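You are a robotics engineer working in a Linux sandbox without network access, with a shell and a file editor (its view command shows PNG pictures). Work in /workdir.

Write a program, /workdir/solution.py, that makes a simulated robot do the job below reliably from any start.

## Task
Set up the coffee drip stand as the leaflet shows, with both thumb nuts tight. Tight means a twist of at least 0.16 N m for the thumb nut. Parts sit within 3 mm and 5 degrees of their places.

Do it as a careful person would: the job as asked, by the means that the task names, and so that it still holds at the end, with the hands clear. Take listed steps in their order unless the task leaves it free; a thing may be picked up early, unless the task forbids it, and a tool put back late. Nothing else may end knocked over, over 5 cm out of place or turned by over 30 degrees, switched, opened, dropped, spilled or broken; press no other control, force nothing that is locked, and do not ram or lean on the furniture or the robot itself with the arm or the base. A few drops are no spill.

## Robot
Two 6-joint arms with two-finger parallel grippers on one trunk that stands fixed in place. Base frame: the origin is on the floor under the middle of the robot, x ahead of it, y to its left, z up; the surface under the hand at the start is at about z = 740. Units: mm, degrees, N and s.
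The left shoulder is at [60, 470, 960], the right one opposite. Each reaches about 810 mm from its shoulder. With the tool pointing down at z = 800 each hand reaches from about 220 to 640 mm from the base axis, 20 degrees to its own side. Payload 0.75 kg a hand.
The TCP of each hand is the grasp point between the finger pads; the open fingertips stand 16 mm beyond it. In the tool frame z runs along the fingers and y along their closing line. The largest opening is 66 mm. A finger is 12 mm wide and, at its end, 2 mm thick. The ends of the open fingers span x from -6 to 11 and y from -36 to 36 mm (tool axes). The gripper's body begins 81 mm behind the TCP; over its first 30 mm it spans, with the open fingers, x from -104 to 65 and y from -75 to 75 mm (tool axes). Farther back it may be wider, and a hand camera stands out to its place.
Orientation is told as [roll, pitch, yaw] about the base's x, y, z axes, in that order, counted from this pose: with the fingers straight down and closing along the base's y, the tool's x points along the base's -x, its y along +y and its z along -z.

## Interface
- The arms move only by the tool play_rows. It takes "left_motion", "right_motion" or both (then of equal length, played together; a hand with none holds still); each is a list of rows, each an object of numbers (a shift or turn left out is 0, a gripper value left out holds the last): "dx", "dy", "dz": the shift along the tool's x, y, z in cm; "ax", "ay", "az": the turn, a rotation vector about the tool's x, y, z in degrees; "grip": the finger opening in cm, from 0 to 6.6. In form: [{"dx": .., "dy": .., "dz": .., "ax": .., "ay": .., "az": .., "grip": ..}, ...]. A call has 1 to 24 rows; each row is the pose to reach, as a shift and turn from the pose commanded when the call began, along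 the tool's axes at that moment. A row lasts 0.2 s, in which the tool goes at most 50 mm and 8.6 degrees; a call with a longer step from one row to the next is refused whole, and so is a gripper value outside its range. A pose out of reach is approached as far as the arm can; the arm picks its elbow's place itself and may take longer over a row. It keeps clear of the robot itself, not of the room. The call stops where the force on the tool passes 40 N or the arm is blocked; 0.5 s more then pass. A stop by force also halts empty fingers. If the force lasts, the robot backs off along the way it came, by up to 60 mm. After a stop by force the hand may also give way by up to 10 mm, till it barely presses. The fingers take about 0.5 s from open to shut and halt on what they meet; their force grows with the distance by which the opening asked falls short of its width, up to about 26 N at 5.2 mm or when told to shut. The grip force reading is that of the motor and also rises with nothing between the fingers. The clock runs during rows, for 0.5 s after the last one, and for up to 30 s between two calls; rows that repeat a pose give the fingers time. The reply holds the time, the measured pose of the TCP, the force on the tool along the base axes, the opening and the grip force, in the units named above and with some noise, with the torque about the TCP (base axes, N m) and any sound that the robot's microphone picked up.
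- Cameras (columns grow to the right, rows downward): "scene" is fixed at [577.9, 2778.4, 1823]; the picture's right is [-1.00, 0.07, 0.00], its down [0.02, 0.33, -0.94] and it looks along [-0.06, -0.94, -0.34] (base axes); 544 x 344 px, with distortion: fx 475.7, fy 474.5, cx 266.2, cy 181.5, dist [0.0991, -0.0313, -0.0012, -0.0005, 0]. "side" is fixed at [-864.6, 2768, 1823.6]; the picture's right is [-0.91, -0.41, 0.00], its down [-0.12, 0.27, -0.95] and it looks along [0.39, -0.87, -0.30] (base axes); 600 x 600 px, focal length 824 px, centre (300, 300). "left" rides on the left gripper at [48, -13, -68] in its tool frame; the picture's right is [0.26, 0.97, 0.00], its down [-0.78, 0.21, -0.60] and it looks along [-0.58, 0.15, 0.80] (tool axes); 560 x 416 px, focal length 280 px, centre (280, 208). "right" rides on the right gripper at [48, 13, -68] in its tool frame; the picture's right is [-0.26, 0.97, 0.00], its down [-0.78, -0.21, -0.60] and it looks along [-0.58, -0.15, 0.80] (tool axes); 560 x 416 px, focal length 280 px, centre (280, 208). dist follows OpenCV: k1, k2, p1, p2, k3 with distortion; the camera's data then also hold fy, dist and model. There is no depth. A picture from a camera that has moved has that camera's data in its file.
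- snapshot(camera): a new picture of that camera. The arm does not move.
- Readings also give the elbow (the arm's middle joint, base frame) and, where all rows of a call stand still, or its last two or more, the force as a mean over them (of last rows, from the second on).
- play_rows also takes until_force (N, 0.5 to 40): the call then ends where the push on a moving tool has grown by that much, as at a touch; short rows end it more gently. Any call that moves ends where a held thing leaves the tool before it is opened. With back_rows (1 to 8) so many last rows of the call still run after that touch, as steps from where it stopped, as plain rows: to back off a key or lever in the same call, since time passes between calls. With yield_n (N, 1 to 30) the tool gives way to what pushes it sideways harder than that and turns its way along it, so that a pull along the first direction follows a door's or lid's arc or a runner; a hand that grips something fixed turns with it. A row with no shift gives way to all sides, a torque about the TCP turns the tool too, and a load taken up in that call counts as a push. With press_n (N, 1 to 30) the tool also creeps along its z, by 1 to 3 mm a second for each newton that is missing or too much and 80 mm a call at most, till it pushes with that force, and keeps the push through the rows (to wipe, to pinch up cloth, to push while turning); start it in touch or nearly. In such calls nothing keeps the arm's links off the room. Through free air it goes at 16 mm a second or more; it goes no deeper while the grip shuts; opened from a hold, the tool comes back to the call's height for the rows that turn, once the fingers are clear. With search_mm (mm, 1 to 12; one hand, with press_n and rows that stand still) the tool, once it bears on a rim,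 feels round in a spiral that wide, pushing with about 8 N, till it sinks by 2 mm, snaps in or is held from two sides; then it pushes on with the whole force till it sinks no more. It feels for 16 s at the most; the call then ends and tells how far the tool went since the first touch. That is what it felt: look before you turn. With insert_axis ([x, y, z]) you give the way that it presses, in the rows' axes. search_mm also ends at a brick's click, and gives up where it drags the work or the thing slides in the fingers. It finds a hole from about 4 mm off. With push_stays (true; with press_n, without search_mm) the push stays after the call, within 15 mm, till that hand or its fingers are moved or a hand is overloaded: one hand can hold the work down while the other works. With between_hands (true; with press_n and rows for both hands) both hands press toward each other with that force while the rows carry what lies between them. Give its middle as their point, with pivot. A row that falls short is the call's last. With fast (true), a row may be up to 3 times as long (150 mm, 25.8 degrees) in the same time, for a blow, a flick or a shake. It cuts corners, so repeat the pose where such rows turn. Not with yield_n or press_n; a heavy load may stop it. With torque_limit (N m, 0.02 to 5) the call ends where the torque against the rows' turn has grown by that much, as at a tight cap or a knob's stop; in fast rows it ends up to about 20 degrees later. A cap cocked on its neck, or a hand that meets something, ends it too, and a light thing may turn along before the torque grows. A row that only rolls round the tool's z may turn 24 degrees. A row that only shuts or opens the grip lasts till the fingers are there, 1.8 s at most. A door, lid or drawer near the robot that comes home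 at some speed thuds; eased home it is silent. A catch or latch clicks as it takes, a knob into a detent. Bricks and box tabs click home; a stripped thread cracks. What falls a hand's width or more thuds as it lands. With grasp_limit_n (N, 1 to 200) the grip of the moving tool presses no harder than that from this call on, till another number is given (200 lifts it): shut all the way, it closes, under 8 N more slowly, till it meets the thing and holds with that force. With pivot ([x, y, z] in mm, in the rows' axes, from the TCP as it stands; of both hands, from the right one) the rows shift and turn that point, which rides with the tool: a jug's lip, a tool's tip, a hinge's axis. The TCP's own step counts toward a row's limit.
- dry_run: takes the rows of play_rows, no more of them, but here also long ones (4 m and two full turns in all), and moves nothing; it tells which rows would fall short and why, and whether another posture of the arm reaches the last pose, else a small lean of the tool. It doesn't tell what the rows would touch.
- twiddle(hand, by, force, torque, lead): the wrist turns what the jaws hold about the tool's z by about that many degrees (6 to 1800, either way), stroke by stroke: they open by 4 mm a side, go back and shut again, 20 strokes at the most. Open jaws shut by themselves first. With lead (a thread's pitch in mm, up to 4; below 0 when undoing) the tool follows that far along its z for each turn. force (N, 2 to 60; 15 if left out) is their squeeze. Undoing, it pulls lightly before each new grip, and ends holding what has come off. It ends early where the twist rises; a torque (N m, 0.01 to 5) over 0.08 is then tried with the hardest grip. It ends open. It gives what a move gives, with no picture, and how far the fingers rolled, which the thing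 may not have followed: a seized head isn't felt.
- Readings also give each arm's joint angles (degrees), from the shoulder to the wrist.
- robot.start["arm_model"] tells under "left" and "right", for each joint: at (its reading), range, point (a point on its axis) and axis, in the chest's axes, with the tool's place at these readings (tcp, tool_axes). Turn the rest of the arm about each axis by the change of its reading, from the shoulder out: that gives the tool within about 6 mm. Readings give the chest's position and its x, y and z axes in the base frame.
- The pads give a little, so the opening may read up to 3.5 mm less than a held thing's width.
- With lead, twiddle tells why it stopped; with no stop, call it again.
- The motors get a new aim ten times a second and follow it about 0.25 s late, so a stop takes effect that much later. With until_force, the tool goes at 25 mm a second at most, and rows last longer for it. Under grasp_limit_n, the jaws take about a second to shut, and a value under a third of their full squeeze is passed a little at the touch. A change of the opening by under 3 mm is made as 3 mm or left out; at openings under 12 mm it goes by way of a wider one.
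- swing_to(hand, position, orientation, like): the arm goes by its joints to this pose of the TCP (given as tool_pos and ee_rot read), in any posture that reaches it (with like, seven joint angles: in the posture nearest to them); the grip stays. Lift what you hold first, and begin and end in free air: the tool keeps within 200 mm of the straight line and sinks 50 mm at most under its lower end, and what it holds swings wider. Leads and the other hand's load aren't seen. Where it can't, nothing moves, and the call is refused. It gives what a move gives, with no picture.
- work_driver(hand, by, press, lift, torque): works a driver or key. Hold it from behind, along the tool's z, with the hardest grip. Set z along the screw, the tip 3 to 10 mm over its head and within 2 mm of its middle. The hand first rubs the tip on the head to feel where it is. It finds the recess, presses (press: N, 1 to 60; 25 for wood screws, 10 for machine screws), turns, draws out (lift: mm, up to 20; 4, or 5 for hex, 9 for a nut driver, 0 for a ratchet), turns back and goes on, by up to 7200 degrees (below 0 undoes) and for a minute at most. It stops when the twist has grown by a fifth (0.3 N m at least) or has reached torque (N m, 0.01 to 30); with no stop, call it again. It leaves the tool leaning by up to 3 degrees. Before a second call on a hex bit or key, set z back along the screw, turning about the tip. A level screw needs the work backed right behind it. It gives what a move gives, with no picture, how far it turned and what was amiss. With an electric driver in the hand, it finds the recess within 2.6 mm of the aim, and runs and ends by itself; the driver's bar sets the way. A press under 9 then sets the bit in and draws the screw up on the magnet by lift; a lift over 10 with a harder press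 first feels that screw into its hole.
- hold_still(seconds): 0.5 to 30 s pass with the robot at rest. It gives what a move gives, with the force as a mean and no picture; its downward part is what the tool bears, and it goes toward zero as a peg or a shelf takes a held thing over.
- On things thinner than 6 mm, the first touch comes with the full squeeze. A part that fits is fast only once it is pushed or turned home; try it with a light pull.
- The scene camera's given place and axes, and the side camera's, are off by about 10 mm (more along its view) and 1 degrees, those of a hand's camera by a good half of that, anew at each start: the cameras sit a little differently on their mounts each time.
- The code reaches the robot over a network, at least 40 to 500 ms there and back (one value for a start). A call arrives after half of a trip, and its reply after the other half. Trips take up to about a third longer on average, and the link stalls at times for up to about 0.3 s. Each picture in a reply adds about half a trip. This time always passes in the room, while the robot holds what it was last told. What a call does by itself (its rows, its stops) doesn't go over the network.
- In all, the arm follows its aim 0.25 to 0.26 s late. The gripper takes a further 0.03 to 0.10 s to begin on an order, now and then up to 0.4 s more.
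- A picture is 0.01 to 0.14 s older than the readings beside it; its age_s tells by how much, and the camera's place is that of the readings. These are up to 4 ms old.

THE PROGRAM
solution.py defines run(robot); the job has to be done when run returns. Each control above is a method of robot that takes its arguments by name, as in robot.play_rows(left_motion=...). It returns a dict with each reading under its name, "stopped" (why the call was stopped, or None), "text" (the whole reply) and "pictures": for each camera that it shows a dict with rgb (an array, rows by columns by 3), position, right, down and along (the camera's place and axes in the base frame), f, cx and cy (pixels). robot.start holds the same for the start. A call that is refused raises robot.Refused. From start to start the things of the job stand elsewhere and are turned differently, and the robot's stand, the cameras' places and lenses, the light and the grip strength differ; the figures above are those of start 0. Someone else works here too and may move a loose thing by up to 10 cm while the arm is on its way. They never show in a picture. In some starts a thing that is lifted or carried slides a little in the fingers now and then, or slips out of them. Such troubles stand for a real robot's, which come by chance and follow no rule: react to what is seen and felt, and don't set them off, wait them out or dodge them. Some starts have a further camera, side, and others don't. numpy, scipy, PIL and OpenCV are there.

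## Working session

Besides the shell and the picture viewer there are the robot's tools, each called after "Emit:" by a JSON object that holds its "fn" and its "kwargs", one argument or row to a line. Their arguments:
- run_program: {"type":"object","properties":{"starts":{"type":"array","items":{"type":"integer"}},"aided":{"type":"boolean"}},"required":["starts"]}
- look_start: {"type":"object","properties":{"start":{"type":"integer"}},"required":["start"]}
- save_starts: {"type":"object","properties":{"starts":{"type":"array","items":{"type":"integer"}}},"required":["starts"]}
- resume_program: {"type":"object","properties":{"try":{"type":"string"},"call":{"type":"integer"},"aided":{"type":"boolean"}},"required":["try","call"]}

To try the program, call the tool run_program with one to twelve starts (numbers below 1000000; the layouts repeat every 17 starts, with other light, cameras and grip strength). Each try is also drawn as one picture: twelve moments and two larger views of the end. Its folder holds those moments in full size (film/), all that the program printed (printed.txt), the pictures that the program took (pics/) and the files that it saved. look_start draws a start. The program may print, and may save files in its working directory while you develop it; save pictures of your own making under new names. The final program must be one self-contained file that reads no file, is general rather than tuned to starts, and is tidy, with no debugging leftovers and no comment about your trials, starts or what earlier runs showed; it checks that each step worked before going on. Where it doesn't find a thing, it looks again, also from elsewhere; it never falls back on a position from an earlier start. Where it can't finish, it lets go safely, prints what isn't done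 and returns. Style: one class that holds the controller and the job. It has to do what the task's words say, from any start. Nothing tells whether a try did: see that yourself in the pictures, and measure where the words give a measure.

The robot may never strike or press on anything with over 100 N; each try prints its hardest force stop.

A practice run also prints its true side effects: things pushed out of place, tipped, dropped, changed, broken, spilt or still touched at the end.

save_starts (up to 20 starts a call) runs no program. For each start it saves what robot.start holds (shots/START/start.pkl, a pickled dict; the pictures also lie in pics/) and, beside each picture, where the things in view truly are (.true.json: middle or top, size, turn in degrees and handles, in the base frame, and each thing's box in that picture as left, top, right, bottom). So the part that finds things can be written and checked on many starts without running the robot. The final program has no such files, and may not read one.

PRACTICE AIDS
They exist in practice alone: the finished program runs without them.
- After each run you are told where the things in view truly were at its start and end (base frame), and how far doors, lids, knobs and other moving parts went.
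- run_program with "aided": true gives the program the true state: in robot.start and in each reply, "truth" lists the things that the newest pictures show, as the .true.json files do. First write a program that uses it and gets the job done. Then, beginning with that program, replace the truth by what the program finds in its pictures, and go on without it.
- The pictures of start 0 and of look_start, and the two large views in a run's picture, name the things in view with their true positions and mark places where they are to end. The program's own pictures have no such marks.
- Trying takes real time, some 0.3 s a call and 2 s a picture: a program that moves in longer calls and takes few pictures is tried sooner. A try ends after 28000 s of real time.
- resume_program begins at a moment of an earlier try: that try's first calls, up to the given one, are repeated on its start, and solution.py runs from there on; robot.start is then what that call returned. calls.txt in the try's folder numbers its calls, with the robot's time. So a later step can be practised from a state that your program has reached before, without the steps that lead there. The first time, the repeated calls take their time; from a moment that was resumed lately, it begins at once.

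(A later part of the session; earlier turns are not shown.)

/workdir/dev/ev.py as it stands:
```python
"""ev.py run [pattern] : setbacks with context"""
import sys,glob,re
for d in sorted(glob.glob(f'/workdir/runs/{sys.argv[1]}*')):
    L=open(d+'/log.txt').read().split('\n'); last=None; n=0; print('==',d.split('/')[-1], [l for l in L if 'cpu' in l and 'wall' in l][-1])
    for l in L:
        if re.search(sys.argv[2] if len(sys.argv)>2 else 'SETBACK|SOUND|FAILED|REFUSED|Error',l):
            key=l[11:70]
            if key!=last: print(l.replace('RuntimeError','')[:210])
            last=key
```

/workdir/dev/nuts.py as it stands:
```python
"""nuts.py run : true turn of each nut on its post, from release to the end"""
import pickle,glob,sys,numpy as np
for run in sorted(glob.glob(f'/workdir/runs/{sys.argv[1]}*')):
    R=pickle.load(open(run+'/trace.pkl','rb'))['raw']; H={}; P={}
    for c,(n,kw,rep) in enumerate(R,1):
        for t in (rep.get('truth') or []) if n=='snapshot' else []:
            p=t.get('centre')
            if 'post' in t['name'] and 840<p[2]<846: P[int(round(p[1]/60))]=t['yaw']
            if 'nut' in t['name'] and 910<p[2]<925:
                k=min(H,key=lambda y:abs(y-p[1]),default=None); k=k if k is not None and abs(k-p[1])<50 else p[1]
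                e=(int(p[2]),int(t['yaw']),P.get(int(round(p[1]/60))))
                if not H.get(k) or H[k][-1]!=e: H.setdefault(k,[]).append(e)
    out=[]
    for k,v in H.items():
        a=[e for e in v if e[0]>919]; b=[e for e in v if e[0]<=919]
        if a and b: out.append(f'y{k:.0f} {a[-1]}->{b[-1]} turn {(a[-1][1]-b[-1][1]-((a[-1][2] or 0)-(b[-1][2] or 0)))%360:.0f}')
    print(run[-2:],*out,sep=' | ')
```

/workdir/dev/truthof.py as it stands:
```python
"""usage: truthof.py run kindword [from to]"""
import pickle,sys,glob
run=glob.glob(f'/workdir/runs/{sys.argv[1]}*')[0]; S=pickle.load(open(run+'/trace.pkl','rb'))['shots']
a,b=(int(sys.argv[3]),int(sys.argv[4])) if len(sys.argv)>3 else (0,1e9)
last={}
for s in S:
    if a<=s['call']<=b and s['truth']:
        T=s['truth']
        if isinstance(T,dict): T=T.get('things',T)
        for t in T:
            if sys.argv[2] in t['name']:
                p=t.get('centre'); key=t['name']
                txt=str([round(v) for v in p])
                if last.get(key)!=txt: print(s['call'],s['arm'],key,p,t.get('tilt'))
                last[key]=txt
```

Emit:
{"fn": "run_program", "kwargs": {
  "starts": [176,193,138,157,137,131,152,147,129,134,136,126],
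  "aided": true
}}

```text
start 176: the program ran to its end; ended at 2171 s after 664 calls; force stops 0; side effects: none; picture: runs/025_start176/film.png
truly, at the start (base frame, mm): drip pan middle [682.0, 255.0, 757.0], turned -90.0 degrees; drip grid middle [746.0, -361.0, 762.0], turned -125.0 degrees; stand bridge middle [468.0, -35.0, 762.0], turned -90.0 degrees; coffee brush middle [470.0, -410.0, 787.0], turned -90.0 degrees; coffee beaker middle [574.0, 195.0, 785.0], turned 91.0 degrees; filter cup middle [580.0, -245.0, 777.0], turned -90.0 degrees; press disc middle [451.0, -235.0, 767.0], turned -102.0 degrees; filter lid middle [490.0, -325.0, 761.0], turned -90.0 degrees; stand post middle [530.0, 365.0, 825.0], turned -90.0 degrees; coffee beaker middle [443.0, 394.0, 785.0], turned 123.0 degrees; filter cup middle [580.0, -333.0, 777.0], turned -90.0 degrees; press disc middle [463.0, -478.0, 764.0], turned -134.0 degrees; filter lid middle [456.0, 260.0, 761.0], turned -80.0 degrees; stand post middle [595.0, 365.0, 825.0], turned -90.0 degrees; thumb nut middle [501.0, 152.0, 755.0], turned -49.0 degrees; thumb nut middle [414.0, 148.0, 753.0], turned -87.0 degrees
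truly, at the end (base frame, mm): drip pan middle [610.0, -34.0, 775.0], turned -90.0 degrees; drip grid middle [710.0, -322.0, 766.0], turned -107.0 degrees; stand bridge middle [468.0, -35.0, 762.0], turned -90.0 degrees; coffee brush middle [470.0, -410.0, 787.0], turned -90.0 degrees; coffee beaker middle [574.0, 195.0, 785.0], turned 91.0 degrees; filter cup middle [580.0, -245.0, 777.0], turned -90.0 degrees; press disc middle [451.0, -235.0, 767.0], turned -102.0 degrees; filter lid middle [490.0, -325.0, 761.0], turned -90.0 degrees; stand post middle [530.0, 365.0, 825.0], turned -90.0 degrees; coffee beaker middle [443.0, 394.0, 785.0], turned 123.0 degrees; filter cup middle [580.0, -333.0, 777.0], turned -92.0 degrees; press disc middle [463.0, -478.0, 764.0], turned -134.0 degrees; filter lid middle [456.0, 260.0, 761.0], turned -80.0 degrees; stand post middle [595.0, 365.0, 825.0], turned -90.0 degrees; thumb nut middle [501.0, 152.0, 755.0], turned -49.0 degrees; thumb nut middle [413.0, 148.0, 753.0], turned -87.0 degrees
Not done: grid, beaker, post, bridge, nut, cup, disc, lid, brush. The reason: no grid was found.
664 calls 2171s drops ['pan', 'grid']; FAILED grid; 15

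start 193: the program ran to its end; ended at 2073 s after 1110 calls; force stops 0; side effects: none; picture: runs/025_start193/film.png
truly, at the start (base frame, mm): drip pan middle [682.0, 255.0, 757.0], turned -90.0 degrees; drip grid middle [747.0, -361.0, 762.0], turned -125.0 degrees; stand bridge middle [468.0, -35.0, 762.0], turned -90.0 degrees; coffee brush middle [470.0, -410.0, 787.0], turned -90.0 degrees; coffee beaker middle [574.0, 195.0, 785.0], turned 91.0 degrees; filter cup middle [580.0, -245.0, 777.0], turned -90.0 degrees; press disc middle [451.0, -235.0, 767.0], turned -102.0 degrees; filter lid middle [490.0, -325.0, 761.0], turned -90.0 degrees; stand post middle [530.0, 365.0, 825.0], turned -90.0 degrees; coffee beaker middle [443.0, 394.0, 785.0], turned 123.0 degrees; filter cup middle [580.0, -333.0, 777.0], turned -90.0 degrees; press disc middle [463.0, -478.0, 764.0], turned -134.0 degrees; filter lid middle [456.0, 260.0, 761.0], turned -80.0 degrees; stand post middle [595.0, 365.0, 825.0], turned -90.0 degrees; thumb nut middle [501.0, 152.0, 755.0], turned -49.0 degrees; thumb nut middle [413.0, 148.0, 753.0], turned -87.0 degrees
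truly, at the end (base frame, mm): drip pan middle [610.0, -35.0, 775.0], turned -90.0 degrees; drip grid middle [610.0, -34.0, 788.0], turned -90.0 degrees; stand bridge middle [608.0, -35.0, 902.0], turned -90.0 degrees; coffee brush middle [609.0, -35.0, 917.0], turned 0.0 degrees; coffee beaker middle [610.0, 17.0, 821.0], turned 137.0 degrees; filter cup middle [608.0, -87.0, 921.0], turned -132.0 degrees; press disc middle [610.0, 16.0, 930.0], turned -12.0 degrees; filter lid middle [608.0, -87.0, 957.0], turned -15.0 degrees; stand post middle [609.0, -165.0, 843.0], turned 177.0 degrees; coffee beaker middle [610.0, -86.0, 821.0], turned 33.0 degrees; filter cup middle [609.0, 17.0, 921.0], turned -152.0 degrees; filter lid middle [609.0, 17.0, 957.0], turned -170.0 degrees; stand post middle [610.0, 95.0, 843.0], turned -1.0 degrees; thumb nut middle [609.0, -165.0, 915.0], turned -101.0 degrees; thumb nut middle [610.0, 94.0, 915.0], turned -32.0 degrees
1110 calls 2073s drops []; 3

start 138: the program ran to its end; ended at 3073 s after 1371 calls; force stops 0; side effects: none; picture: runs/025_start138/film.png
truly, at the start (base frame, mm): drip pan middle [632.0, 255.0, 757.0], turned -90.0 degrees; drip grid middle [638.0, -325.0, 766.0], turned -90.0 degrees; stand bridge middle [418.0, -35.0, 762.0], turned -90.0 degrees; coffee brush middle [420.0, -410.0, 787.0], turned -90.0 degrees; coffee beaker middle [514.0, 199.0, 785.0], turned -100.0 degrees; filter cup middle [607.0, -484.0, 773.0], turned -171.0 degrees; press disc middle [534.0, -249.0, 767.0], turned 13.0 degrees; filter lid middle [482.0, -441.0, 761.0], turned -74.0 degrees; stand post middle [480.0, 365.0, 825.0], turned -90.0 degrees; coffee beaker middle [382.0, 343.0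, 785.0], turned 87.0 degrees; filter cup middle [482.0, -349.0, 777.0], turned 154.0 degrees; press disc middle [363.0, -316.0, 766.0], turned -91.0 degrees; filter lid middle [376.0, 248.0, 761.0], turned -81.0 degrees; stand post middle [545.0, 365.0, 825.0], turned -90.0 degrees; thumb nut middle [419.0, 158.0, 755.0], turned -135.0 degrees; thumb nut middle [360.0, 163.0, 749.0], turned 126.0 degrees
truly, at the end (base frame, mm): drip pan middle [560.0, -34.0, 775.0], turned -90.0 degrees; drip grid middle [560.0, -34.0, 788.0], turned -90.0 degrees; stand bridge middle [559.0, -35.0, 902.0], turned -90.0 degrees; coffee brush middle [559.0, -34.0, 917.0], turned -90.0 degrees; coffee beaker middle [561.0, -86.0, 821.0], turned 170.0 degrees; filter cup middle [560.0, 17.0, 921.0], turned -36.0 degrees; press disc middle [561.0, 16.0, 930.0], turned -32.0 degrees; filter lid middle [559.0, -87.0, 957.0], turned -119.0 degrees; stand post middle [559.0, 95.0, 843.0], turned -2.0 degrees; coffee beaker middle [559.0, 17.0, 821.0], turned 14.0 degrees; filter cup middle [559.0, -86.0, 921.0], turned 109.0 degrees; press disc middle [559.0, -86.0, 930.0], turned 180.0 degrees; filter lid middle [559.0, 17.0, 957.0], turned -156.0 degrees; stand post middle [560.0, -165.0, 843.0], turned -2.0 degrees; thumb nut middle [560.0, -165.0, 915.0], turned 11.0 degrees; thumb nut middle [559.0, 95.0, 915.0], turned -70.0 degrees
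1371 calls 3073s drops ['pan', 'grid', 'post', 'nut']; 11

start 157: the program ran to its end; ended at 1820 s after 945 calls; force stops 0; side effects: none; picture: runs/025_start157/film.png
truly, at the start (base frame, mm): drip pan middle [582.0, 205.0, 757.0], turned -90.0 degrees; drip grid middle [588.0, -375.0, 766.0], turned -90.0 degrees; stand bridge middle [368.0, -85.0, 762.0], turned -90.0 degrees; coffee brush middle [370.0, -460.0, 787.0], turned -90.0 degrees; coffee beaker middle [472.0, 130.0, 785.0], turned -90.0 degrees; filter cup middle [480.0, -295.0, 777.0], turned -90.0 degrees; press disc middle [336.0, -286.0, 767.0], turned -158.0 degrees; filter lid middle [366.0, -371.0, 761.0], turned 180.0 degrees; stand post middle [430.0, 315.0, 825.0], turned -90.0 degrees; coffee beaker middle [494.0, 242.0, 785.0], turned -179.0 degrees; filter cup middle [452.0, -464.0, 777.0], turned 102.0 degrees; press disc middle [546.0, -524.0, 765.0], turned -114.0 degrees; filter lid middle [378.0, 250.0, 761.0], turned -90.0 degrees; stand post middle [495.0, 315.0, 825.0], turned -90.0 degrees; thumb nut middle [308.0, 303.0, 754.0], turned -89.0 degrees; thumb nut middle [582.0, 356.0, 749.0], turned -85.0 degrees
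truly, at the end (base frame, mm): drip pan middle [509.0, -84.0, 775.0], turned -89.0 degrees; drip grid middle [509.0, -84.0, 788.0], turned -89.0 degrees; stand bridge middle [509.0, -84.0, 902.0], turned -89.0 degrees; coffee brush middle [508.0, -85.0, 917.0], turned -144.0 degrees; coffee beaker middle [510.0, -137.0, 821.0], turned -150.0 degrees; filter cup middle [508.0, -32.0, 921.0], turned -137.0 degrees; press disc middle [509.0, -136.0, 930.0], turned 112.0 degrees; filter lid middle [510.0, -136.0, 957.0], turned 105.0 degrees; stand post middle [506.0, 45.0, 843.0], turned -91.0 degrees; coffee beaker middle [508.0, -32.0, 821.0], turned 91.0 degrees; filter cup middle [509.0, -137.0, 921.0], turned -168.0 degrees; press disc middle [507.0, -31.0, 930.0], turned -8.0 degrees; filter lid middle [507.0, -32.0, 957.0], turned -165.0 degrees; stand post middle [510.0, -214.0, 843.0], turned -1.0 degrees; thumb nut middle [511.0, -214.0, 915.0], turned -69.0 degrees; thumb nut middle [507.0, 45.0, 915.0], turned -166.0 degrees
945 calls 1820s drops []; 1

start 137: the program ran to its end; ended at 2169 s after 1175 calls; force stops 0; side effects: none; picture: runs/025_start137/film.png
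truly, at the start (base frame, mm): drip pan middle [673.0, 364.0, 757.0], turned 160.0 degrees; drip grid middle [638.0, -275.0, 766.0], turned -90.0 degrees; stand bridge middle [392.0, 31.0, 762.0], turned -90.0 degrees; coffee brush middle [420.0, -360.0, 787.0], turned -90.0 degrees; coffee beaker middle [508.0, 239.0, 785.0], turned -70.0 degrees; filter cup middle [530.0, -195.0, 777.0], turned -90.0 degrees; press disc middle [436.0, -206.0, 767.0], turned 85.0 degrees; filter lid middle [440.0, -275.0, 761.0], turned -90.0 degrees; stand post middle [480.0, 415.0, 825.0], turned -90.0 degrees; coffee beaker middle [510.0, 348.0, 785.0], turned 25.0 degrees; filter cup middle [530.0, -283.0, 777.0], turned -90.0 degrees; press disc middle [486.0, -408.0, 767.0], turned 161.0 degrees; filter lid middle [372.0, 434.0, 759.0], turned -128.0 degrees; stand post middle [545.0, 415.0, 825.0], turned -90.0 degrees; thumb nut middle [652.0, 167.0, 755.0], turned -151.0 degrees; thumb nut middle [361.0, 256.0, 749.0], turned 120.0 degrees
truly, at the end (base frame, mm): drip pan middle [561.0, 14.0, 775.0], turned 90.0 degrees; drip grid middle [560.0, 14.0, 788.0], turned -90.0 degrees; stand bridge middle [560.0, 15.0, 902.0], turned -90.0 degrees; coffee brush middle [559.0, 15.0, 917.0], turned -16.0 degrees; coffee beaker middle [560.0, -39.0, 821.0], turned -130.0 degrees; filter cup middle [560.0, -36.0, 921.0], turned -135.0 degrees; press disc middle [559.0, -36.0, 930.0], turned 53.0 degrees; filter lid middle [560.0, -37.0, 957.0], turned -29.0 degrees; stand post middle [560.0, 145.0, 843.0], turned -2.0 degrees; coffee beaker middle [560.0, 67.0, 821.0], turned -79.0 degrees; filter cup middle [560.0, 68.0, 921.0], turned -155.0 degrees; press disc middle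 [561.0, 68.0, 930.0], turned 56.0 degrees; filter lid middle [561.0, 67.0, 957.0], turned 61.0 degrees; stand post middle [559.0, -115.0, 843.0], turned -93.0 degrees; thumb nut middle [559.0, -115.0, 915.0], turned 32.0 degrees; thumb nut middle [560.0, 145.0, 915.0], turned 91.0 degrees
1175 calls 2169s drops ['nut', 'pan', 'bridge']; 5

start 131: the program ran to its end; ended at 2178 s after 952 calls; force stops 0; side effects: none; picture: runs/025_start131/film.png
truly, at the start (base frame, mm): drip pan middle [689.0, 324.0, 757.0], turned 22.0 degrees; drip grid middle [675.0, -334.0, 762.0], turned -29.0 degrees; stand bridge middle [418.0, 15.0, 762.0], turned -90.0 degrees; coffee brush middle [420.0, -360.0, 787.0], turned -90.0 degrees; coffee beaker middle [522.0, 230.0, 785.0], turned -90.0 degrees; filter cup middle [556.0, -180.0, 777.0], turned 89.0 degrees; press disc middle [380.0, -172.0, 767.0], turned 1.0 degrees; filter lid middle [413.0, -257.0, 761.0], turned 135.0 degrees; stand post middle [480.0, 415.0, 825.0], turned -90.0 degrees; coffee beaker middle [522.0, 320.0, 785.0], turned -90.0 degrees; filter cup middle [635.0, -188.0, 777.0], turned 150.0 degrees; press disc middle [504.0, -377.0, 767.0], turned 176.0 degrees; filter lid middle [413.0, 226.0, 761.0], turned 12.0 degrees; stand post middle [545.0, 415.0, 825.0], turned -90.0 degrees; thumb nut middle [650.0, 95.0, 755.0], turned 74.0 degrees; thumb nut middle [363.0, 309.0, 752.0], turned 43.0 degrees
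truly, at the end (base frame, mm): drip pan middle [559.0, 16.0, 775.0], turned -89.0 degrees; drip grid middle [559.0, 16.0, 788.0], turned -89.0 degrees; stand bridge middle [559.0, 15.0, 902.0], turned -90.0 degrees; coffee brush middle [560.0, 15.0, 917.0], turned 135.0 degrees; coffee beaker middle [559.0, -36.0, 821.0], turned 165.0 degrees; filter cup middle [559.0, 68.0, 921.0], turned 66.0 degrees; press disc middle [559.0, 69.0, 930.0], turned 1.0 degrees; filter lid middle [561.0, -36.0, 957.0], turned -150.0 degrees; stand post middle [558.0, 145.0, 843.0], turned -91.0 degrees; coffee beaker middle [558.0, 68.0, 821.0], turned -167.0 degrees; filter cup middle [560.0, -36.0, 921.0], turned 148.0 degrees; press disc middle [561.0, -36.0, 930.0], turned 128.0 degrees; filter lid middle [559.0, 68.0, 957.0], turned -47.0 degrees; stand post middle [561.0, -114.0, 843.0], turned 179.0 degrees; thumb nut middle [558.0, 145.0, 915.0], turned -42.0 degrees; thumb nut middle [561.0, -114.0, 915.0], turned -40.0 degrees
952 calls 2177s drops []; 0

start 152: the program ran to its end; ended at 2077 s after 1119 calls; force stops 0; side effects: none; picture: runs/025_start152/film.png
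truly, at the start (base frame, mm): drip pan middle [683.0, 362.0, 757.0], turned -77.0 degrees; drip grid middle [686.0, -359.0, 762.0], turned -90.0 degrees; stand bridge middle [418.0, 15.0, 762.0], turned -90.0 degrees; coffee brush middle [420.0, -360.0, 787.0], turned -90.0 degrees; coffee beaker middle [522.0, 230.0, 785.0], turned -90.0 degrees; filter cup middle [618.0, -182.0, 777.0], turned -15.0 degrees; press disc middle [509.0, -180.0, 767.0], turned -108.0 degrees; filter lid middle [504.0, -421.0, 760.0], turned 148.0 degrees; stand post middle [480.0, 415.0, 825.0], turned -90.0 degrees; coffee beaker middle [556.0, 346.0, 785.0], turned 59.0 degrees; filter cup middle [545.0, -270.0, 777.0], turned 99.0 degrees; press disc middle [595.0, -413.0, 767.0], turned -155.0 degrees; filter lid middle [421.0, 305.0, 761.0], turned -102.0 degrees; stand post middle [545.0, 415.0, 825.0], turned -90.0 degrees; thumb nut middle [430.0, 213.0, 755.0], turned -90.0 degrees; thumb nut middle [363.0, 374.0, 751.0], turned -64.0 degrees
truly, at the end (base frame, mm): drip pan middle [559.0, 16.0, 775.0], turned -89.0 degrees; drip grid middle [559.0, 16.0, 788.0], turned -89.0 degrees; stand bridge middle [558.0, 15.0, 902.0], turned -89.0 degrees; coffee brush middle [559.0, 16.0, 917.0], turned -15.0 degrees; coffee beaker middle [560.0, -37.0, 821.0], turned -150.0 degrees; filter cup middle [560.0, -37.0, 921.0], turned -46.0 degrees; filter lid middle [560.0, -36.0, 957.0], turned -110.0 degrees; stand post middle [560.0, -114.0, 843.0], turned -92.0 degrees; coffee beaker middle [558.0, 68.0, 821.0], turned -58.0 degrees; filter cup middle [558.0, 67.0, 921.0], turned 40.0 degrees; filter lid middle [558.0, 67.0, 957.0], turned -160.0 degrees; stand post middle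 [558.0, 145.0, 843.0], turned -2.0 degrees; thumb nut middle [558.0, 145.0, 915.0], turned 160.0 degrees; thumb nut middle [560.0, -114.0, 915.0], turned 26.0 degrees
1119 calls 2077s drops ['pan', 'post', 'bridge']; 3

start 147: the program ran to its end; ended at 2164 s after 1027 calls; force stops 0; side effects: none; picture: runs/025_start147/film.png
truly, at the start (base frame, mm): drip pan middle [638.0, 197.0, 757.0], turned 72.0 degrees; drip grid middle [647.0, -491.0, 762.0], turned 176.0 degrees; stand bridge middle [368.0, -135.0, 762.0], turned -90.0 degrees; coffee brush middle [370.0, -510.0, 787.0], turned -90.0 degrees; coffee beaker middle [460.0, 164.0, 785.0], turned -17.0 degrees; filter cup middle [480.0, -345.0, 777.0], turned -90.0 degrees; press disc middle [485.0, -420.0, 767.0], turned 53.0 degrees; filter lid middle [390.0, -425.0, 761.0], turned -90.0 degrees; stand post middle [430.0, 265.0, 825.0], turned -90.0 degrees; coffee beaker middle [328.0, 183.0, 785.0], turned -13.0 degrees; filter cup middle [573.0, -396.0, 777.0], turned 97.0 degrees; press disc middle [313.0, -344.0, 766.0], turned -100.0 degrees; filter lid middle [354.0, 275.0, 761.0], turned -62.0 degrees; stand post middle [495.0, 265.0, 825.0], turned -90.0 degrees; thumb nut middle [361.0, 112.0, 755.0], turned -133.0 degrees; thumb nut middle [605.0, -87.0, 755.0], turned 173.0 degrees
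truly, at the end (base frame, mm): drip pan middle [510.0, -134.0, 775.0], turned 90.0 degrees; drip grid middle [510.0, -134.0, 788.0], turned -90.0 degrees; stand bridge middle [510.0, -135.0, 902.0], turned -90.0 degrees; coffee brush middle [509.0, -134.0, 917.0], turned -121.0 degrees; coffee beaker middle [510.0, -82.0, 821.0], turned -78.0 degrees; filter cup middle [510.0, -187.0, 921.0], turned 118.0 degrees; filter lid middle [510.0, -188.0, 957.0], turned 104.0 degrees; stand post middle [510.0, -264.0, 843.0], turned 89.0 degrees; coffee beaker middle [511.0, -185.0, 821.0], turned -2.0 degrees; filter cup middle [509.0, -82.0, 921.0], turned -171.0 degrees; press disc middle [509.0, -81.0, 930.0], turned 125.0 degrees; filter lid middle [509.0, -81.0, 957.0], turned -151.0 degrees; stand post middle [510.0, -5.0, 843.0], turned -92.0 degrees; thumb nut middle [510.0, -5.0, 915.0], turned 77.0 degrees; thumb nut middle [510.0, -264.0, 915.0], turned -51.0 degrees; sugar pot middle [505.0, 617.0, 766.0], turned -125.0 degrees
1027 calls 2164s drops []; 1

start 129: the program ran to its end; ended at 1844 s after 957 calls; force stops 0; side effects: none; picture: runs/025_start129/film.png
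truly, at the start (base frame, mm): drip pan middle [637.0, 328.0, 757.0], turned -59.0 degrees; drip grid middle [638.0, -368.0, 766.0], turned 114.0 degrees; stand bridge middle [368.0, -35.0, 762.0], turned -90.0 degrees; coffee brush middle [370.0, -410.0, 787.0], turned -90.0 degrees; coffee beaker middle [472.0, 180.0, 785.0], turned -90.0 degrees; filter cup middle [480.0, -245.0, 777.0], turned -90.0 degrees; press disc middle [345.0, -243.0, 767.0], turned 47.0 degrees; filter lid middle [482.0, -440.0, 761.0], turned -147.0 degrees; stand post middle [430.0, 365.0, 825.0], turned -90.0 degrees; coffee beaker middle [455.0, 262.0, 785.0], turned -25.0 degrees; filter cup middle [480.0, -333.0, 777.0], turned -90.0 degrees; press disc middle [376.0, -460.0, 767.0], turned -10.0 degrees; filter lid middle [335.0, 267.0, 761.0], turned 175.0 degrees; stand post middle [495.0, 365.0, 825.0], turned -90.0 degrees; thumb nut middle [358.0, 145.0, 755.0], turned 57.0 degrees; thumb nut middle [313.0, 349.0, 751.0], turned -123.0 degrees
truly, at the end (base frame, mm): drip pan middle [511.0, -34.0, 775.0], turned -90.0 degrees; drip grid middle [511.0, -35.0, 788.0], turned 90.0 degrees; stand bridge middle [511.0, -35.0, 902.0], turned -90.0 degrees; coffee brush middle [511.0, -34.0, 917.0], turned -30.0 degrees; coffee beaker middle [511.0, -87.0, 821.0], turned -151.0 degrees; filter cup middle [510.0, 18.0, 921.0], turned -136.0 degrees; press disc middle [510.0, 17.0, 930.0], turned -13.0 degrees; filter lid middle [511.0, -86.0, 957.0], turned -176.0 degrees; stand post middle [510.0, 95.0, 843.0], turned -3.0 degrees; coffee beaker middle [510.0, 18.0, 821.0], turned -114.0 degrees; filter cup middle [512.0, -87.0, 921.0], turned 0.0 degrees; filter lid middle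 [510.0, 17.0, 957.0], turned 69.0 degrees; stand post middle [510.0, -165.0, 843.0], turned -3.0 degrees; thumb nut middle [510.0, -165.0, 915.0], turned 141.0 degrees; thumb nut middle [510.0, 95.0, 915.0], turned 135.0 degrees
957 calls 1844s drops ['bridge', 'nut', 'brush']; 3

start 134: the program ran to its end; ended at 2014 s after 879 calls; force stops 0; side effects: none; picture: runs/025_start134/film.png
truly, at the start (base frame, mm): drip pan middle [601.0, 320.0, 757.0], turned 103.0 degrees; drip grid middle [652.0, -390.0, 762.0], turned -41.0 degrees; stand bridge middle [368.0, -35.0, 762.0], turned -90.0 degrees; coffee brush middle [370.0, -410.0, 787.0], turned -90.0 degrees; coffee beaker middle [472.0, 180.0, 785.0], turned -90.0 degrees; filter cup middle [475.0, -256.0, 777.0], turned 19.0 degrees; press disc middle [390.0, -240.0, 767.0], turned -90.0 degrees; filter lid middle [368.0, -330.0, 761.0], turned 5.0 degrees; stand post middle [430.0, 365.0, 825.0], turned -90.0 degrees; coffee beaker middle [472.0, 270.0, 785.0], turned -90.0 degrees; filter cup middle [480.0, -333.0, 777.0], turned -90.0 degrees; press disc middle [432.0, -421.0, 767.0], turned -54.0 degrees; filter lid middle [378.0, 300.0, 761.0], turned -90.0 degrees; stand post middle [495.0, 365.0, 825.0], turned -90.0 degrees; thumb nut middle [383.0, 218.0, 755.0], turned -9.0 degrees; thumb nut middle [314.0, 151.0, 753.0], turned -99.0 degrees
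truly, at the end (base frame, mm): drip pan middle [511.0, -34.0, 775.0], turned 90.0 degrees; drip grid middle [511.0, -35.0, 788.0], turned -90.0 degrees; stand bridge middle [510.0, -35.0, 902.0], turned -90.0 degrees; coffee brush middle [511.0, -35.0, 917.0], turned 61.0 degrees; coffee beaker middle [511.0, -86.0, 821.0], turned -149.0 degrees; filter cup middle [510.0, 16.0, 921.0], turned -11.0 degrees; press disc middle [510.0, 16.0, 930.0], turned -30.0 degrees; filter lid middle [511.0, -87.0, 957.0], turned 110.0 degrees; stand post middle [510.0, 95.0, 843.0], turned -1.0 degrees; coffee beaker middle [510.0, 18.0, 821.0], turned 165.0 degrees; filter cup middle [511.0, -87.0, 921.0], turned -3.0 degrees; press disc middle [511.0, -88.0, 930.0], turned 36.0 degrees; filter lid middle [510.0, 16.0, 957.0], turned 166.0 degrees; stand post middle [510.0, -165.0, 843.0], turned 177.0 degrees; thumb nut middle [510.0, 95.0, 915.0], turned 129.0 degrees; thumb nut middle [510.0, -165.0, 915.0], turned -68.0 degrees
879 calls 2014s drops []; 0

start 136: the program ran to its end; ended at 2339 s after 1096 calls; force stops 0; side effects: none; picture: runs/025_start136/film.png
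truly, at the start (base frame, mm): drip pan middle [574.0, 412.0, 757.0], turned 91.0 degrees; drip grid middle [538.0, -275.0, 766.0], turned -90.0 degrees; stand bridge middle [326.0, 74.0, 762.0], turned -96.0 degrees; coffee brush middle [320.0, -360.0, 787.0], turned -90.0 degrees; coffee beaker middle [422.0, 230.0, 785.0], turned -90.0 degrees; filter cup middle [418.0, -177.0, 777.0], turned 87.0 degrees; press disc middle [417.0, -398.0, 767.0], turned -103.0 degrees; filter lid middle [320.0, -220.0, 761.0], turned 55.0 degrees; stand post middle [380.0, 415.0, 825.0], turned -90.0 degrees; coffee beaker middle [536.0, 224.0, 785.0], turned 86.0 degrees; filter cup middle [430.0, -283.0, 777.0], turned -90.0 degrees; press disc middle [293.0, -428.0, 764.0], turned -179.0 degrees; filter lid middle [316.0, 340.0, 761.0], turned -166.0 degrees; stand post middle [445.0, 415.0, 825.0], turned -90.0 degrees; thumb nut middle [309.0, 427.0, 755.0], turned -130.0 degrees; thumb nut middle [436.0, 374.0, 755.0], turned 176.0 degrees
truly, at the end (base frame, mm): drip pan middle [461.0, 15.0, 775.0], turned 90.0 degrees; drip grid middle [461.0, 14.0, 788.0], turned -90.0 degrees; stand bridge middle [462.0, 15.0, 902.0], turned -90.0 degrees; coffee brush middle [463.0, 14.0, 917.0], turned -121.0 degrees; coffee beaker middle [460.0, 67.0, 821.0], turned -7.0 degrees; filter cup middle [461.0, 68.0, 921.0], turned -9.0 degrees; press disc middle [461.0, 68.0, 930.0], turned -163.0 degrees; filter lid middle [462.0, -36.0, 957.0], turned -20.0 degrees; stand post middle [461.0, 145.0, 843.0], turned -3.0 degrees; coffee beaker middle [460.0, -39.0, 821.0], turned 128.0 degrees; filter cup middle [462.0, -36.0, 921.0], turned -5.0 degrees; filter lid middle [461.0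, 67.0, 957.0], turned -2.0 degrees; stand post middle [461.0, -115.0, 843.0], turned -93.0 degrees; thumb nut middle [461.0, 145.0, 915.0], turned -158.0 degrees; thumb nut middle [461.0, -115.0, 915.0], turned -64.0 degrees
1096 calls 2339s drops ['pan', 'grid', 'nut', 'disc']; 6

start 126: the program ran to its end; ended at 1698 s after 919 calls; force stops 0; side effects: none; picture: runs/025_start126/film.png
truly, at the start (base frame, mm): drip pan middle [635.0, 381.0, 757.0], turned 124.0 degrees; drip grid middle [588.0, -325.0, 766.0], turned -90.0 degrees; stand bridge middle [368.0, -35.0, 762.0], turned -90.0 degrees; coffee brush middle [370.0, -410.0, 787.0], turned -90.0 degrees; coffee beaker middle [549.0, 174.0, 785.0], turned -100.0 degrees; filter cup middle [418.0, -242.0, 777.0], turned -135.0 degrees; press disc middle [335.0, -250.0, 767.0], turned 79.0 degrees; filter lid middle [390.0, -325.0, 761.0], turned -90.0 degrees; stand post middle [430.0, 365.0, 825.0], turned -90.0 degrees; coffee beaker middle [450.0, 289.0, 785.0], turned -176.0 degrees; filter cup middle [483.0, -348.0, 777.0], turned -102.0 degrees; press disc middle [379.0, -472.0, 766.0], turned -124.0 degrees; filter lid middle [340.0, 409.0, 758.0], turned -147.0 degrees; stand post middle [495.0, 365.0, 825.0], turned -90.0 degrees; thumb nut middle [321.0, 188.0, 755.0], turned 50.0 degrees; thumb nut middle [363.0, 315.0, 755.0], turned -71.0 degrees
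truly, at the end (base frame, mm): drip pan middle [510.0, -35.0, 775.0], turned 91.0 degrees; drip grid middle [509.0, -35.0, 788.0], turned -89.0 degrees; stand bridge middle [509.0, -34.0, 902.0], turned -89.0 degrees; coffee brush middle [510.0, -34.0, 917.0], turned -120.0 degrees; coffee beaker middle [510.0, -86.0, 821.0], turned -71.0 degrees; filter cup middle [511.0, -86.0, 921.0], turned -45.0 degrees; filter lid middle [510.0, -86.0, 957.0], turned 0.0 degrees; stand post middle [508.0, 95.0, 843.0], turned -2.0 degrees; coffee beaker middle [509.0, 18.0, 821.0], turned 78.0 degrees; filter cup middle [508.0, 17.0, 921.0], turned -133.0 degrees; filter lid middle [509.0, 17.0, 957.0], turned 49.0 degrees; stand post middle [510.0, -164.0, 843.0], turned 88.0 degrees; thumb nut middle [510.0, -164.0, 915.0], turned -125.0 degrees; thumb nut middle [508.0, 95.0, 915.0], turned 19.0 degrees
919 calls 1698s drops []; 1
```

```bash
cd /workdir; python3 dev/ev.py 025 'SETBACK|FAILED|DROP|EXC' | cut -c1-150; python3 dev/nuts.py 025; python3 dev/seated.py 025
```

```text
== 025_start126  919  1698 cpu 119 wall 2737
 368   636 SETBACK ('the nut is not where it was')
== 025_start129  957  1844 cpu 161 wall 3068
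 302   565 DROP bridge 2/16 [364.6 -41.4 802.9] tilt 0
 305   568 SETBACK ('practice drop of the bridge')
 405   733 DROP nut 15/21 [ 475.3 -148.1  983. ] tilt 3
 408   736 SETBACK ('practice drop of the nut')
 891  1740 DROP brush 21/25 [493.  -51.6 984.6] tilt 0
 894  1743 SETBACK ('practice drop of the brush')
== 025_start131  952  2177 cpu 154 wall 3552
== 025_start134  879  2014 cpu 139 wall 3250
== 025_start136 1096  2339 cpu 190 wall 3564
  76   171 DROP pan 7/29 [537.  414.2 867.7] tilt 2
  79   175 SETBACK ('practice drop of the pan')
 143   293 SETBACK ('the right arm was stopped: stopped in row 11 (right hand): the held thing left the tool; the commanded pose is now the measured o
 246   504 SETBACK ('the beaker is not where it was')
 436   900 DROP nut 31/37 [450.1 -97.4 954.4] tilt 0
 439   904 SETBACK ('practice drop of the nut')
 508  1057 SETBACK ('the nut sits askew')
 884  1937 DROP disc 4/26 [ 410.7 -402.7  842.6] tilt 1
 887  1940 SETBACK ('practice drop of the disc')
== 025_start137 1175  2169 cpu 171 wall 3455
  85   158 DROP nut 15/17 [465.5  -1.8 795.2] tilt 0
  88   161 SETBACK ('practice drop of the nut')
 101   180 DROP pan 12/22 [554.5 142.  886.3] tilt 2
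 104   183 SETBACK ('practice drop of the pan')
 263   460 SETBACK ('the beaker sits askew')
 438   748 DROP bridge 14/16 [556.8  23.1 972.4] tilt 1
 441   751 SETBACK ('practice drop of the bridge')
 507   870 SETBACK ('no grip takes the nut to its place')
== 025_start138 1371  3073 cpu 244 wall 5066
 105   261 DROP pan 1/10 [414.5 -43.9 783.5] tilt 1
 108   266 SETBACK ('practice drop of the pan')
 192   459 SETBACK ('the pan does not go in')
 260   591 DROP grid 11/15 [542.2 -54.2 829.2] tilt 0
 263   595 SETBACK ('practice drop of the grid')
 349   798 SETBACK ('the grid does not go in')
 445   996 SETBACK ('the beaker is not where it was')
 500  1116 DROP post 8/22 [530.  286.5 833.3] tilt 2
 503  1120 SETBACK ('practice drop of the post')
 537  1183 SETBACK ('the post cannot be seated as it is held')
 566  1241 SETBACK ('the fingers are held up at the post')
 763  1658 SETBACK ('the nut does not go in')
 768  1671 DROP nut 10/13 [387.1 -16.7 824.4] tilt 0
 771  1675 SETBACK ('practice drop of the nut')
1050  2395 SETBACK ('the cup is not where it was')
== 025_start147 1027  2164 cpu 134 wall 3434
  92   207 SETBACK ('the fingers are held up at the pan')
== 025_start152 1119  2077 cpu 185 wall 3576
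  84   174 DROP pan 17/22 [532.7  40.9 850. ] tilt 1
  87   177 SETBACK ('practice drop of the pan')
 275   488 DROP post 7/16 [537.7 276.4 812.2] tilt 1
 278   491 SETBACK ('practice drop of the post')
 390   671 DROP bridge 3/16 [399.9  40.7 802.9] tilt 1
 393   674 SETBACK ('practice drop of the bridge')
== 025_start157  945  1820 cpu 143 wall 2914
 142   282 SETBACK ('the grid is not where it was')
== 025_start176  664  2171 cpu 1096 wall 3179
 107   240 DROP pan 1/10 [464.7 -36.3 781.3] tilt 1
 110   243 SETBACK ('practice drop of the pan')
 172   360 DROP grid 11/25 [ 630.1 -293.2  918. ] tilt 2
 175   364 SETBACK ('practice drop of the grid')
 220   547 SETBACK ('no grid was found')
 659  2150 FAILED grid no grid was found
== 025_start193 1110  2073 cpu 178 wall 3444
 177   320 SETBACK ('no grip takes the beaker to its place')
 525   938 SETBACK ('the fingers are held up at the nut')
26 | y-165 (922, -11, 89.0)->(915, -125, 88.0) turn 113 | y94 (922, -177, 0.0)->(915, 19, -2.0) turn 162
29 | y95 (922, -22, 1.0)->(915, 135, -3.0) turn 199 | y-165 (922, -105, 0.0)->(915, 141, -3.0) turn 111
31 | y-115 (922, 103, -180.0)->(915, -40, 179.0) turn 142 | y145 (922, 74, -90.0)->(915, -42, -91.0) turn 115
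34 | y-165 (922, 46, -180.0)->(915, -68, 177.0) turn 111 | y95 (922, -116, 0.0)->(915, 129, -1.0) turn 114
36 | y-95 (922, 57, -90.0)->(915, -64, -93.0) turn 118 | y144 (922, -38, 2.0)->(915, -158, -3.0) turn 115
37 | y145 (922, -149, 0.0)->(915, 91, -2.0) turn 118 | y-115 (922, 153, -90.0)->(915, 32, -93.0) turn 118
38 | y-165 (922, 131, 0.0)->(915, 11, -2.0) turn 118 | y95 (922, 54, 1.0)->(915, -70, -2.0) turn 121
47 | y-5 (920, 77, -90.0)->(915, 77, -92.0) turn 358 | y-265 (922, 67, 90.0)->(915, -51, 89.0) turn 117
52 | y-115 (922, 176, -89.0)->(915, 26, -92.0) turn 147 | y145 (922, -60, 0.0)->(915, 160, -2.0) turn 138
57 | y45 (922, -56, -90.0)->(915, -166, -91.0) turn 109 | y-215 (922, 47, -1.0)->(915, -69, -1.0) turn 116
76
93 | y95 (922, 88, 0.0)->(915, -32, -1.0) turn 119 | y-164 (922, 27, 180.0)->(915, -101, 177.0) turn 125
126 [509.  -34.5] pan(1,-1) grid(-0,-0) beak-(1,0) beak+(0,0) brid(0,0) cup+(-1,-0) cup-(2,0) disc+(-1,-1) disc-(2,1) lid+(0,-1) lid-(1,0) brus(1,0)
129 [510. -35.] pan(1,1) grid(1,0) beak-(1,0) beak+(0,1) brid(1,0) cup+(0,1) cup-(2,0) disc+(0,0) disc-(2,1) lid+(0,0) lid-(1,1) brus(1,1)
131 [559.5  15.5] pan(-0,1) grid(-0,1) beak-(-1,1) beak+(-1,1) brid(-1,-0) cup+(0,1) cup-(-0,0) disc+(0,2) disc-(1,0) lid-(1,0) lid+(0,1) brus(0,-1)
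134 [510. -35.] pan(1,1) grid(1,0) beak-(1,1) beak+(0,1) brid(0,0) cup+(0,-1) cup-(1,0) disc+(0,-1) disc-(1,-1) lid+(0,-1) lid-(1,0) brus(1,0)
136 [461.  15.] pan(0,0) grid(0,-1) beak-(-1,-2) beak+(-1,0) brid(1,0) cup+(0,1) cup-(1,1) disc+(0,1) disc-(1,1) lid+(0,0) lid-(1,1) brus(2,-1)
137 [559.5  15. ] pan(2,-1) grid(1,-1) beak-(1,-2) beak+(0,0) brid(0,0) cup+(0,1) cup-(1,1) disc-(-0,1) disc+(1,1) lid+(1,0) lid-(1,0) brus(-0,-0)
138 [559.5 -35. ] pan(1,1) grid(1,1) beak-(1,1) beak+(-0,0) brid(-0,0) cup+(1,-0) cup-(-1,1) disc+(2,-1) disc-(-1,1) lid+(-0,0) lid-(-1,0) brus(-0,1)
147 [ 510.  -134.5] pan(0,0) grid(0,0) beak+(0,0) beak-(1,2) brid(0,-0) cup-(0,-0) cup+(-1,0) disc+(-1,2) disc-(0,-0) lid+(-1,2) lid-(0,-2) brus(-1,0)
152 [559.   15.5] pan(0,0) grid(0,0) beak-(1,-1) beak+(-1,1) brid(-1,-0) cup+(-1,-0) cup-(1,-1) disc-(1,-1) disc+(-1,1) lid-(1,0) lid+(-1,-0) brus(0,0)
157 [508.  -84.5] pan(1,0) grid(1,0) beak-(1,-1) beak+(1,0) brid(1,0) cup+(1,0) cup-(0,-1) disc+(-0,2) disc-(0,0) lid+(-0,1) lid-(1,0) brus(-0,-0)
193 [609.5 -35. ] pan(0,0) grid(0,1) beak-(1,1) beak+(0,0) brid(-1,-0) cup+(-1,-0) cup-(-1,-0) disc+(0,-1) disc-(-1,-1) lid+(-1,-0) lid-(-1,-0) brus(-0,-0)
```

```bash
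cd /workdir && grep -n -A75 'DROP grid' runs/025_start176/log.txt | cut -d- -f2- | cut -c1-150
```

```text
293.2  918. ] tilt 2
 173   362   SOUND ['heard: thud']
 173   362   grip 17 -> 17.4 f0.0 moved [ 1.  -0.8  1. ]
 175   364   grip 0 -> 0.0 f24.2 moved [0.1 0.4 0.4]
 175   364   end off [  23.1 -262.3  149.4] tilt 2.0
 175   364 SETBACK RuntimeError('practice drop of the grid')
 176   365   grip 66 -> 65.5 f0.0 moved [ 0.  -0.  -0.1]
 176   365   FORGET grid [ 631.5 -293.7  919.7] misfits 0
 177   366   grip 13 -> 13.0 f0.0 moved [-0.   0.   0.4]
 180   372   look r base:0.83 
 183   378   look r base:0.82 
 186   385   look r base:0.79 
 189   393   look r base:0.55 
 192   401   look r base:0.58 
 195   416   look r base:0.53 
 198   427   look r base:0.67 
 201   445   look r base:0.67 
 205   466   look l base:0.71 
 208   484   look l base:0.68 
 211   497   look l base:0.80 
 214   515   look l base:0.65 
 217   534   look l base:0.70 
 220   547   look l  
 220   547   SOUGHT grid missing 1->1 cpu 115
 220   547 SETBACK RuntimeError('no grid was found')
 221   554   grip 66 -> 65.5 f0.1 moved [-0.4  0.1  0.4]
 222   555   grip 66 -> 65.5 f0.0 moved [0. 0. 0.]
 225   559   look l base:0.75 
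 228   569   look l  
 231   578   look l  
 234   584   look l base:0.81 
 237   595   look l base:0.79 
 240   608   look l base:0.73 
 244   628   look r base:0.71 
 247   642   look r base:0.45 
 250   658   look r  
 253   669   look r base:0.82 
 256   676   look r base:0.80 
 259   688   look r base:0.69 
 259   688   SOUGHT grid missing 1->1 cpu 89
 259   688 SETBACK RuntimeError('no grid was found')
 260   702   grip 66 -> 65.5 f0.0 moved [ 0.   0.1 -0. ]
 261   703   grip 66 -> 65.5 f0.0 moved [-0.   0.   0.1]
 265   711   look l base:0.72 
 268   720   look l base:0.27 
 271   732   look l  
 274   742   look l base:0.48 
 277   751   look l base:0.78 
 280   764   look l base:0.74 
 284   783   look r base:0.73 
 287   796   look r base:0.55 
 290   811   look r  
 293   821   look r base:0.79 
 296   830   look r base:0.80 
 299   843   look r base:0.66 
 299   843   SOUGHT grid missing 1->1 cpu 92
 299   843 SETBACK RuntimeError('no grid was found')
 300   856   grip 66 -> 65.5 f0.1 moved [-0.  -0.  -0.1]
 301   857   grip 66 -> 65.5 f0.1 moved [-0.1 -0.   0.2]
 305   865   look l base:0.65 
 308   873   look l base:0.55 
 311   884   look l base:0.60 
 314   894   look l base:0.79 
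 317   906   look l base:0.73 
 320   921   look l base:0.72 
 324   936   look r base:0.74 
 327   952   look r  
 330   967   look r  
 333   974   look r base:0.82 
 336   984   look r base:0.82 
 339   997   look r base:0.74 
 339   997   SOUGHT grid missing 1->1 cpu 91
 339   997 SETBACK RuntimeError('no grid was found')
 340  1008   grip 66 -> 65.5 f0.0 moved [ 0.   0.1 -0.1]
 341  1010   grip 66 -> 65.5 f0.1 moved [0.  0.  0.2]
 345  1018   look l base:0.74 
```

```bash
cd /workdir && python3 dev/truthof.py 025_start176 grid 165 200 | head; python3 dev/show.py 025_start176 180 183 186 189 192 195 -n 3
```

```text
171 right drip grid [746.0, -361.0, 782.0] 3
180 right drip grid [710.0, -322.0, 766.0] 180
```

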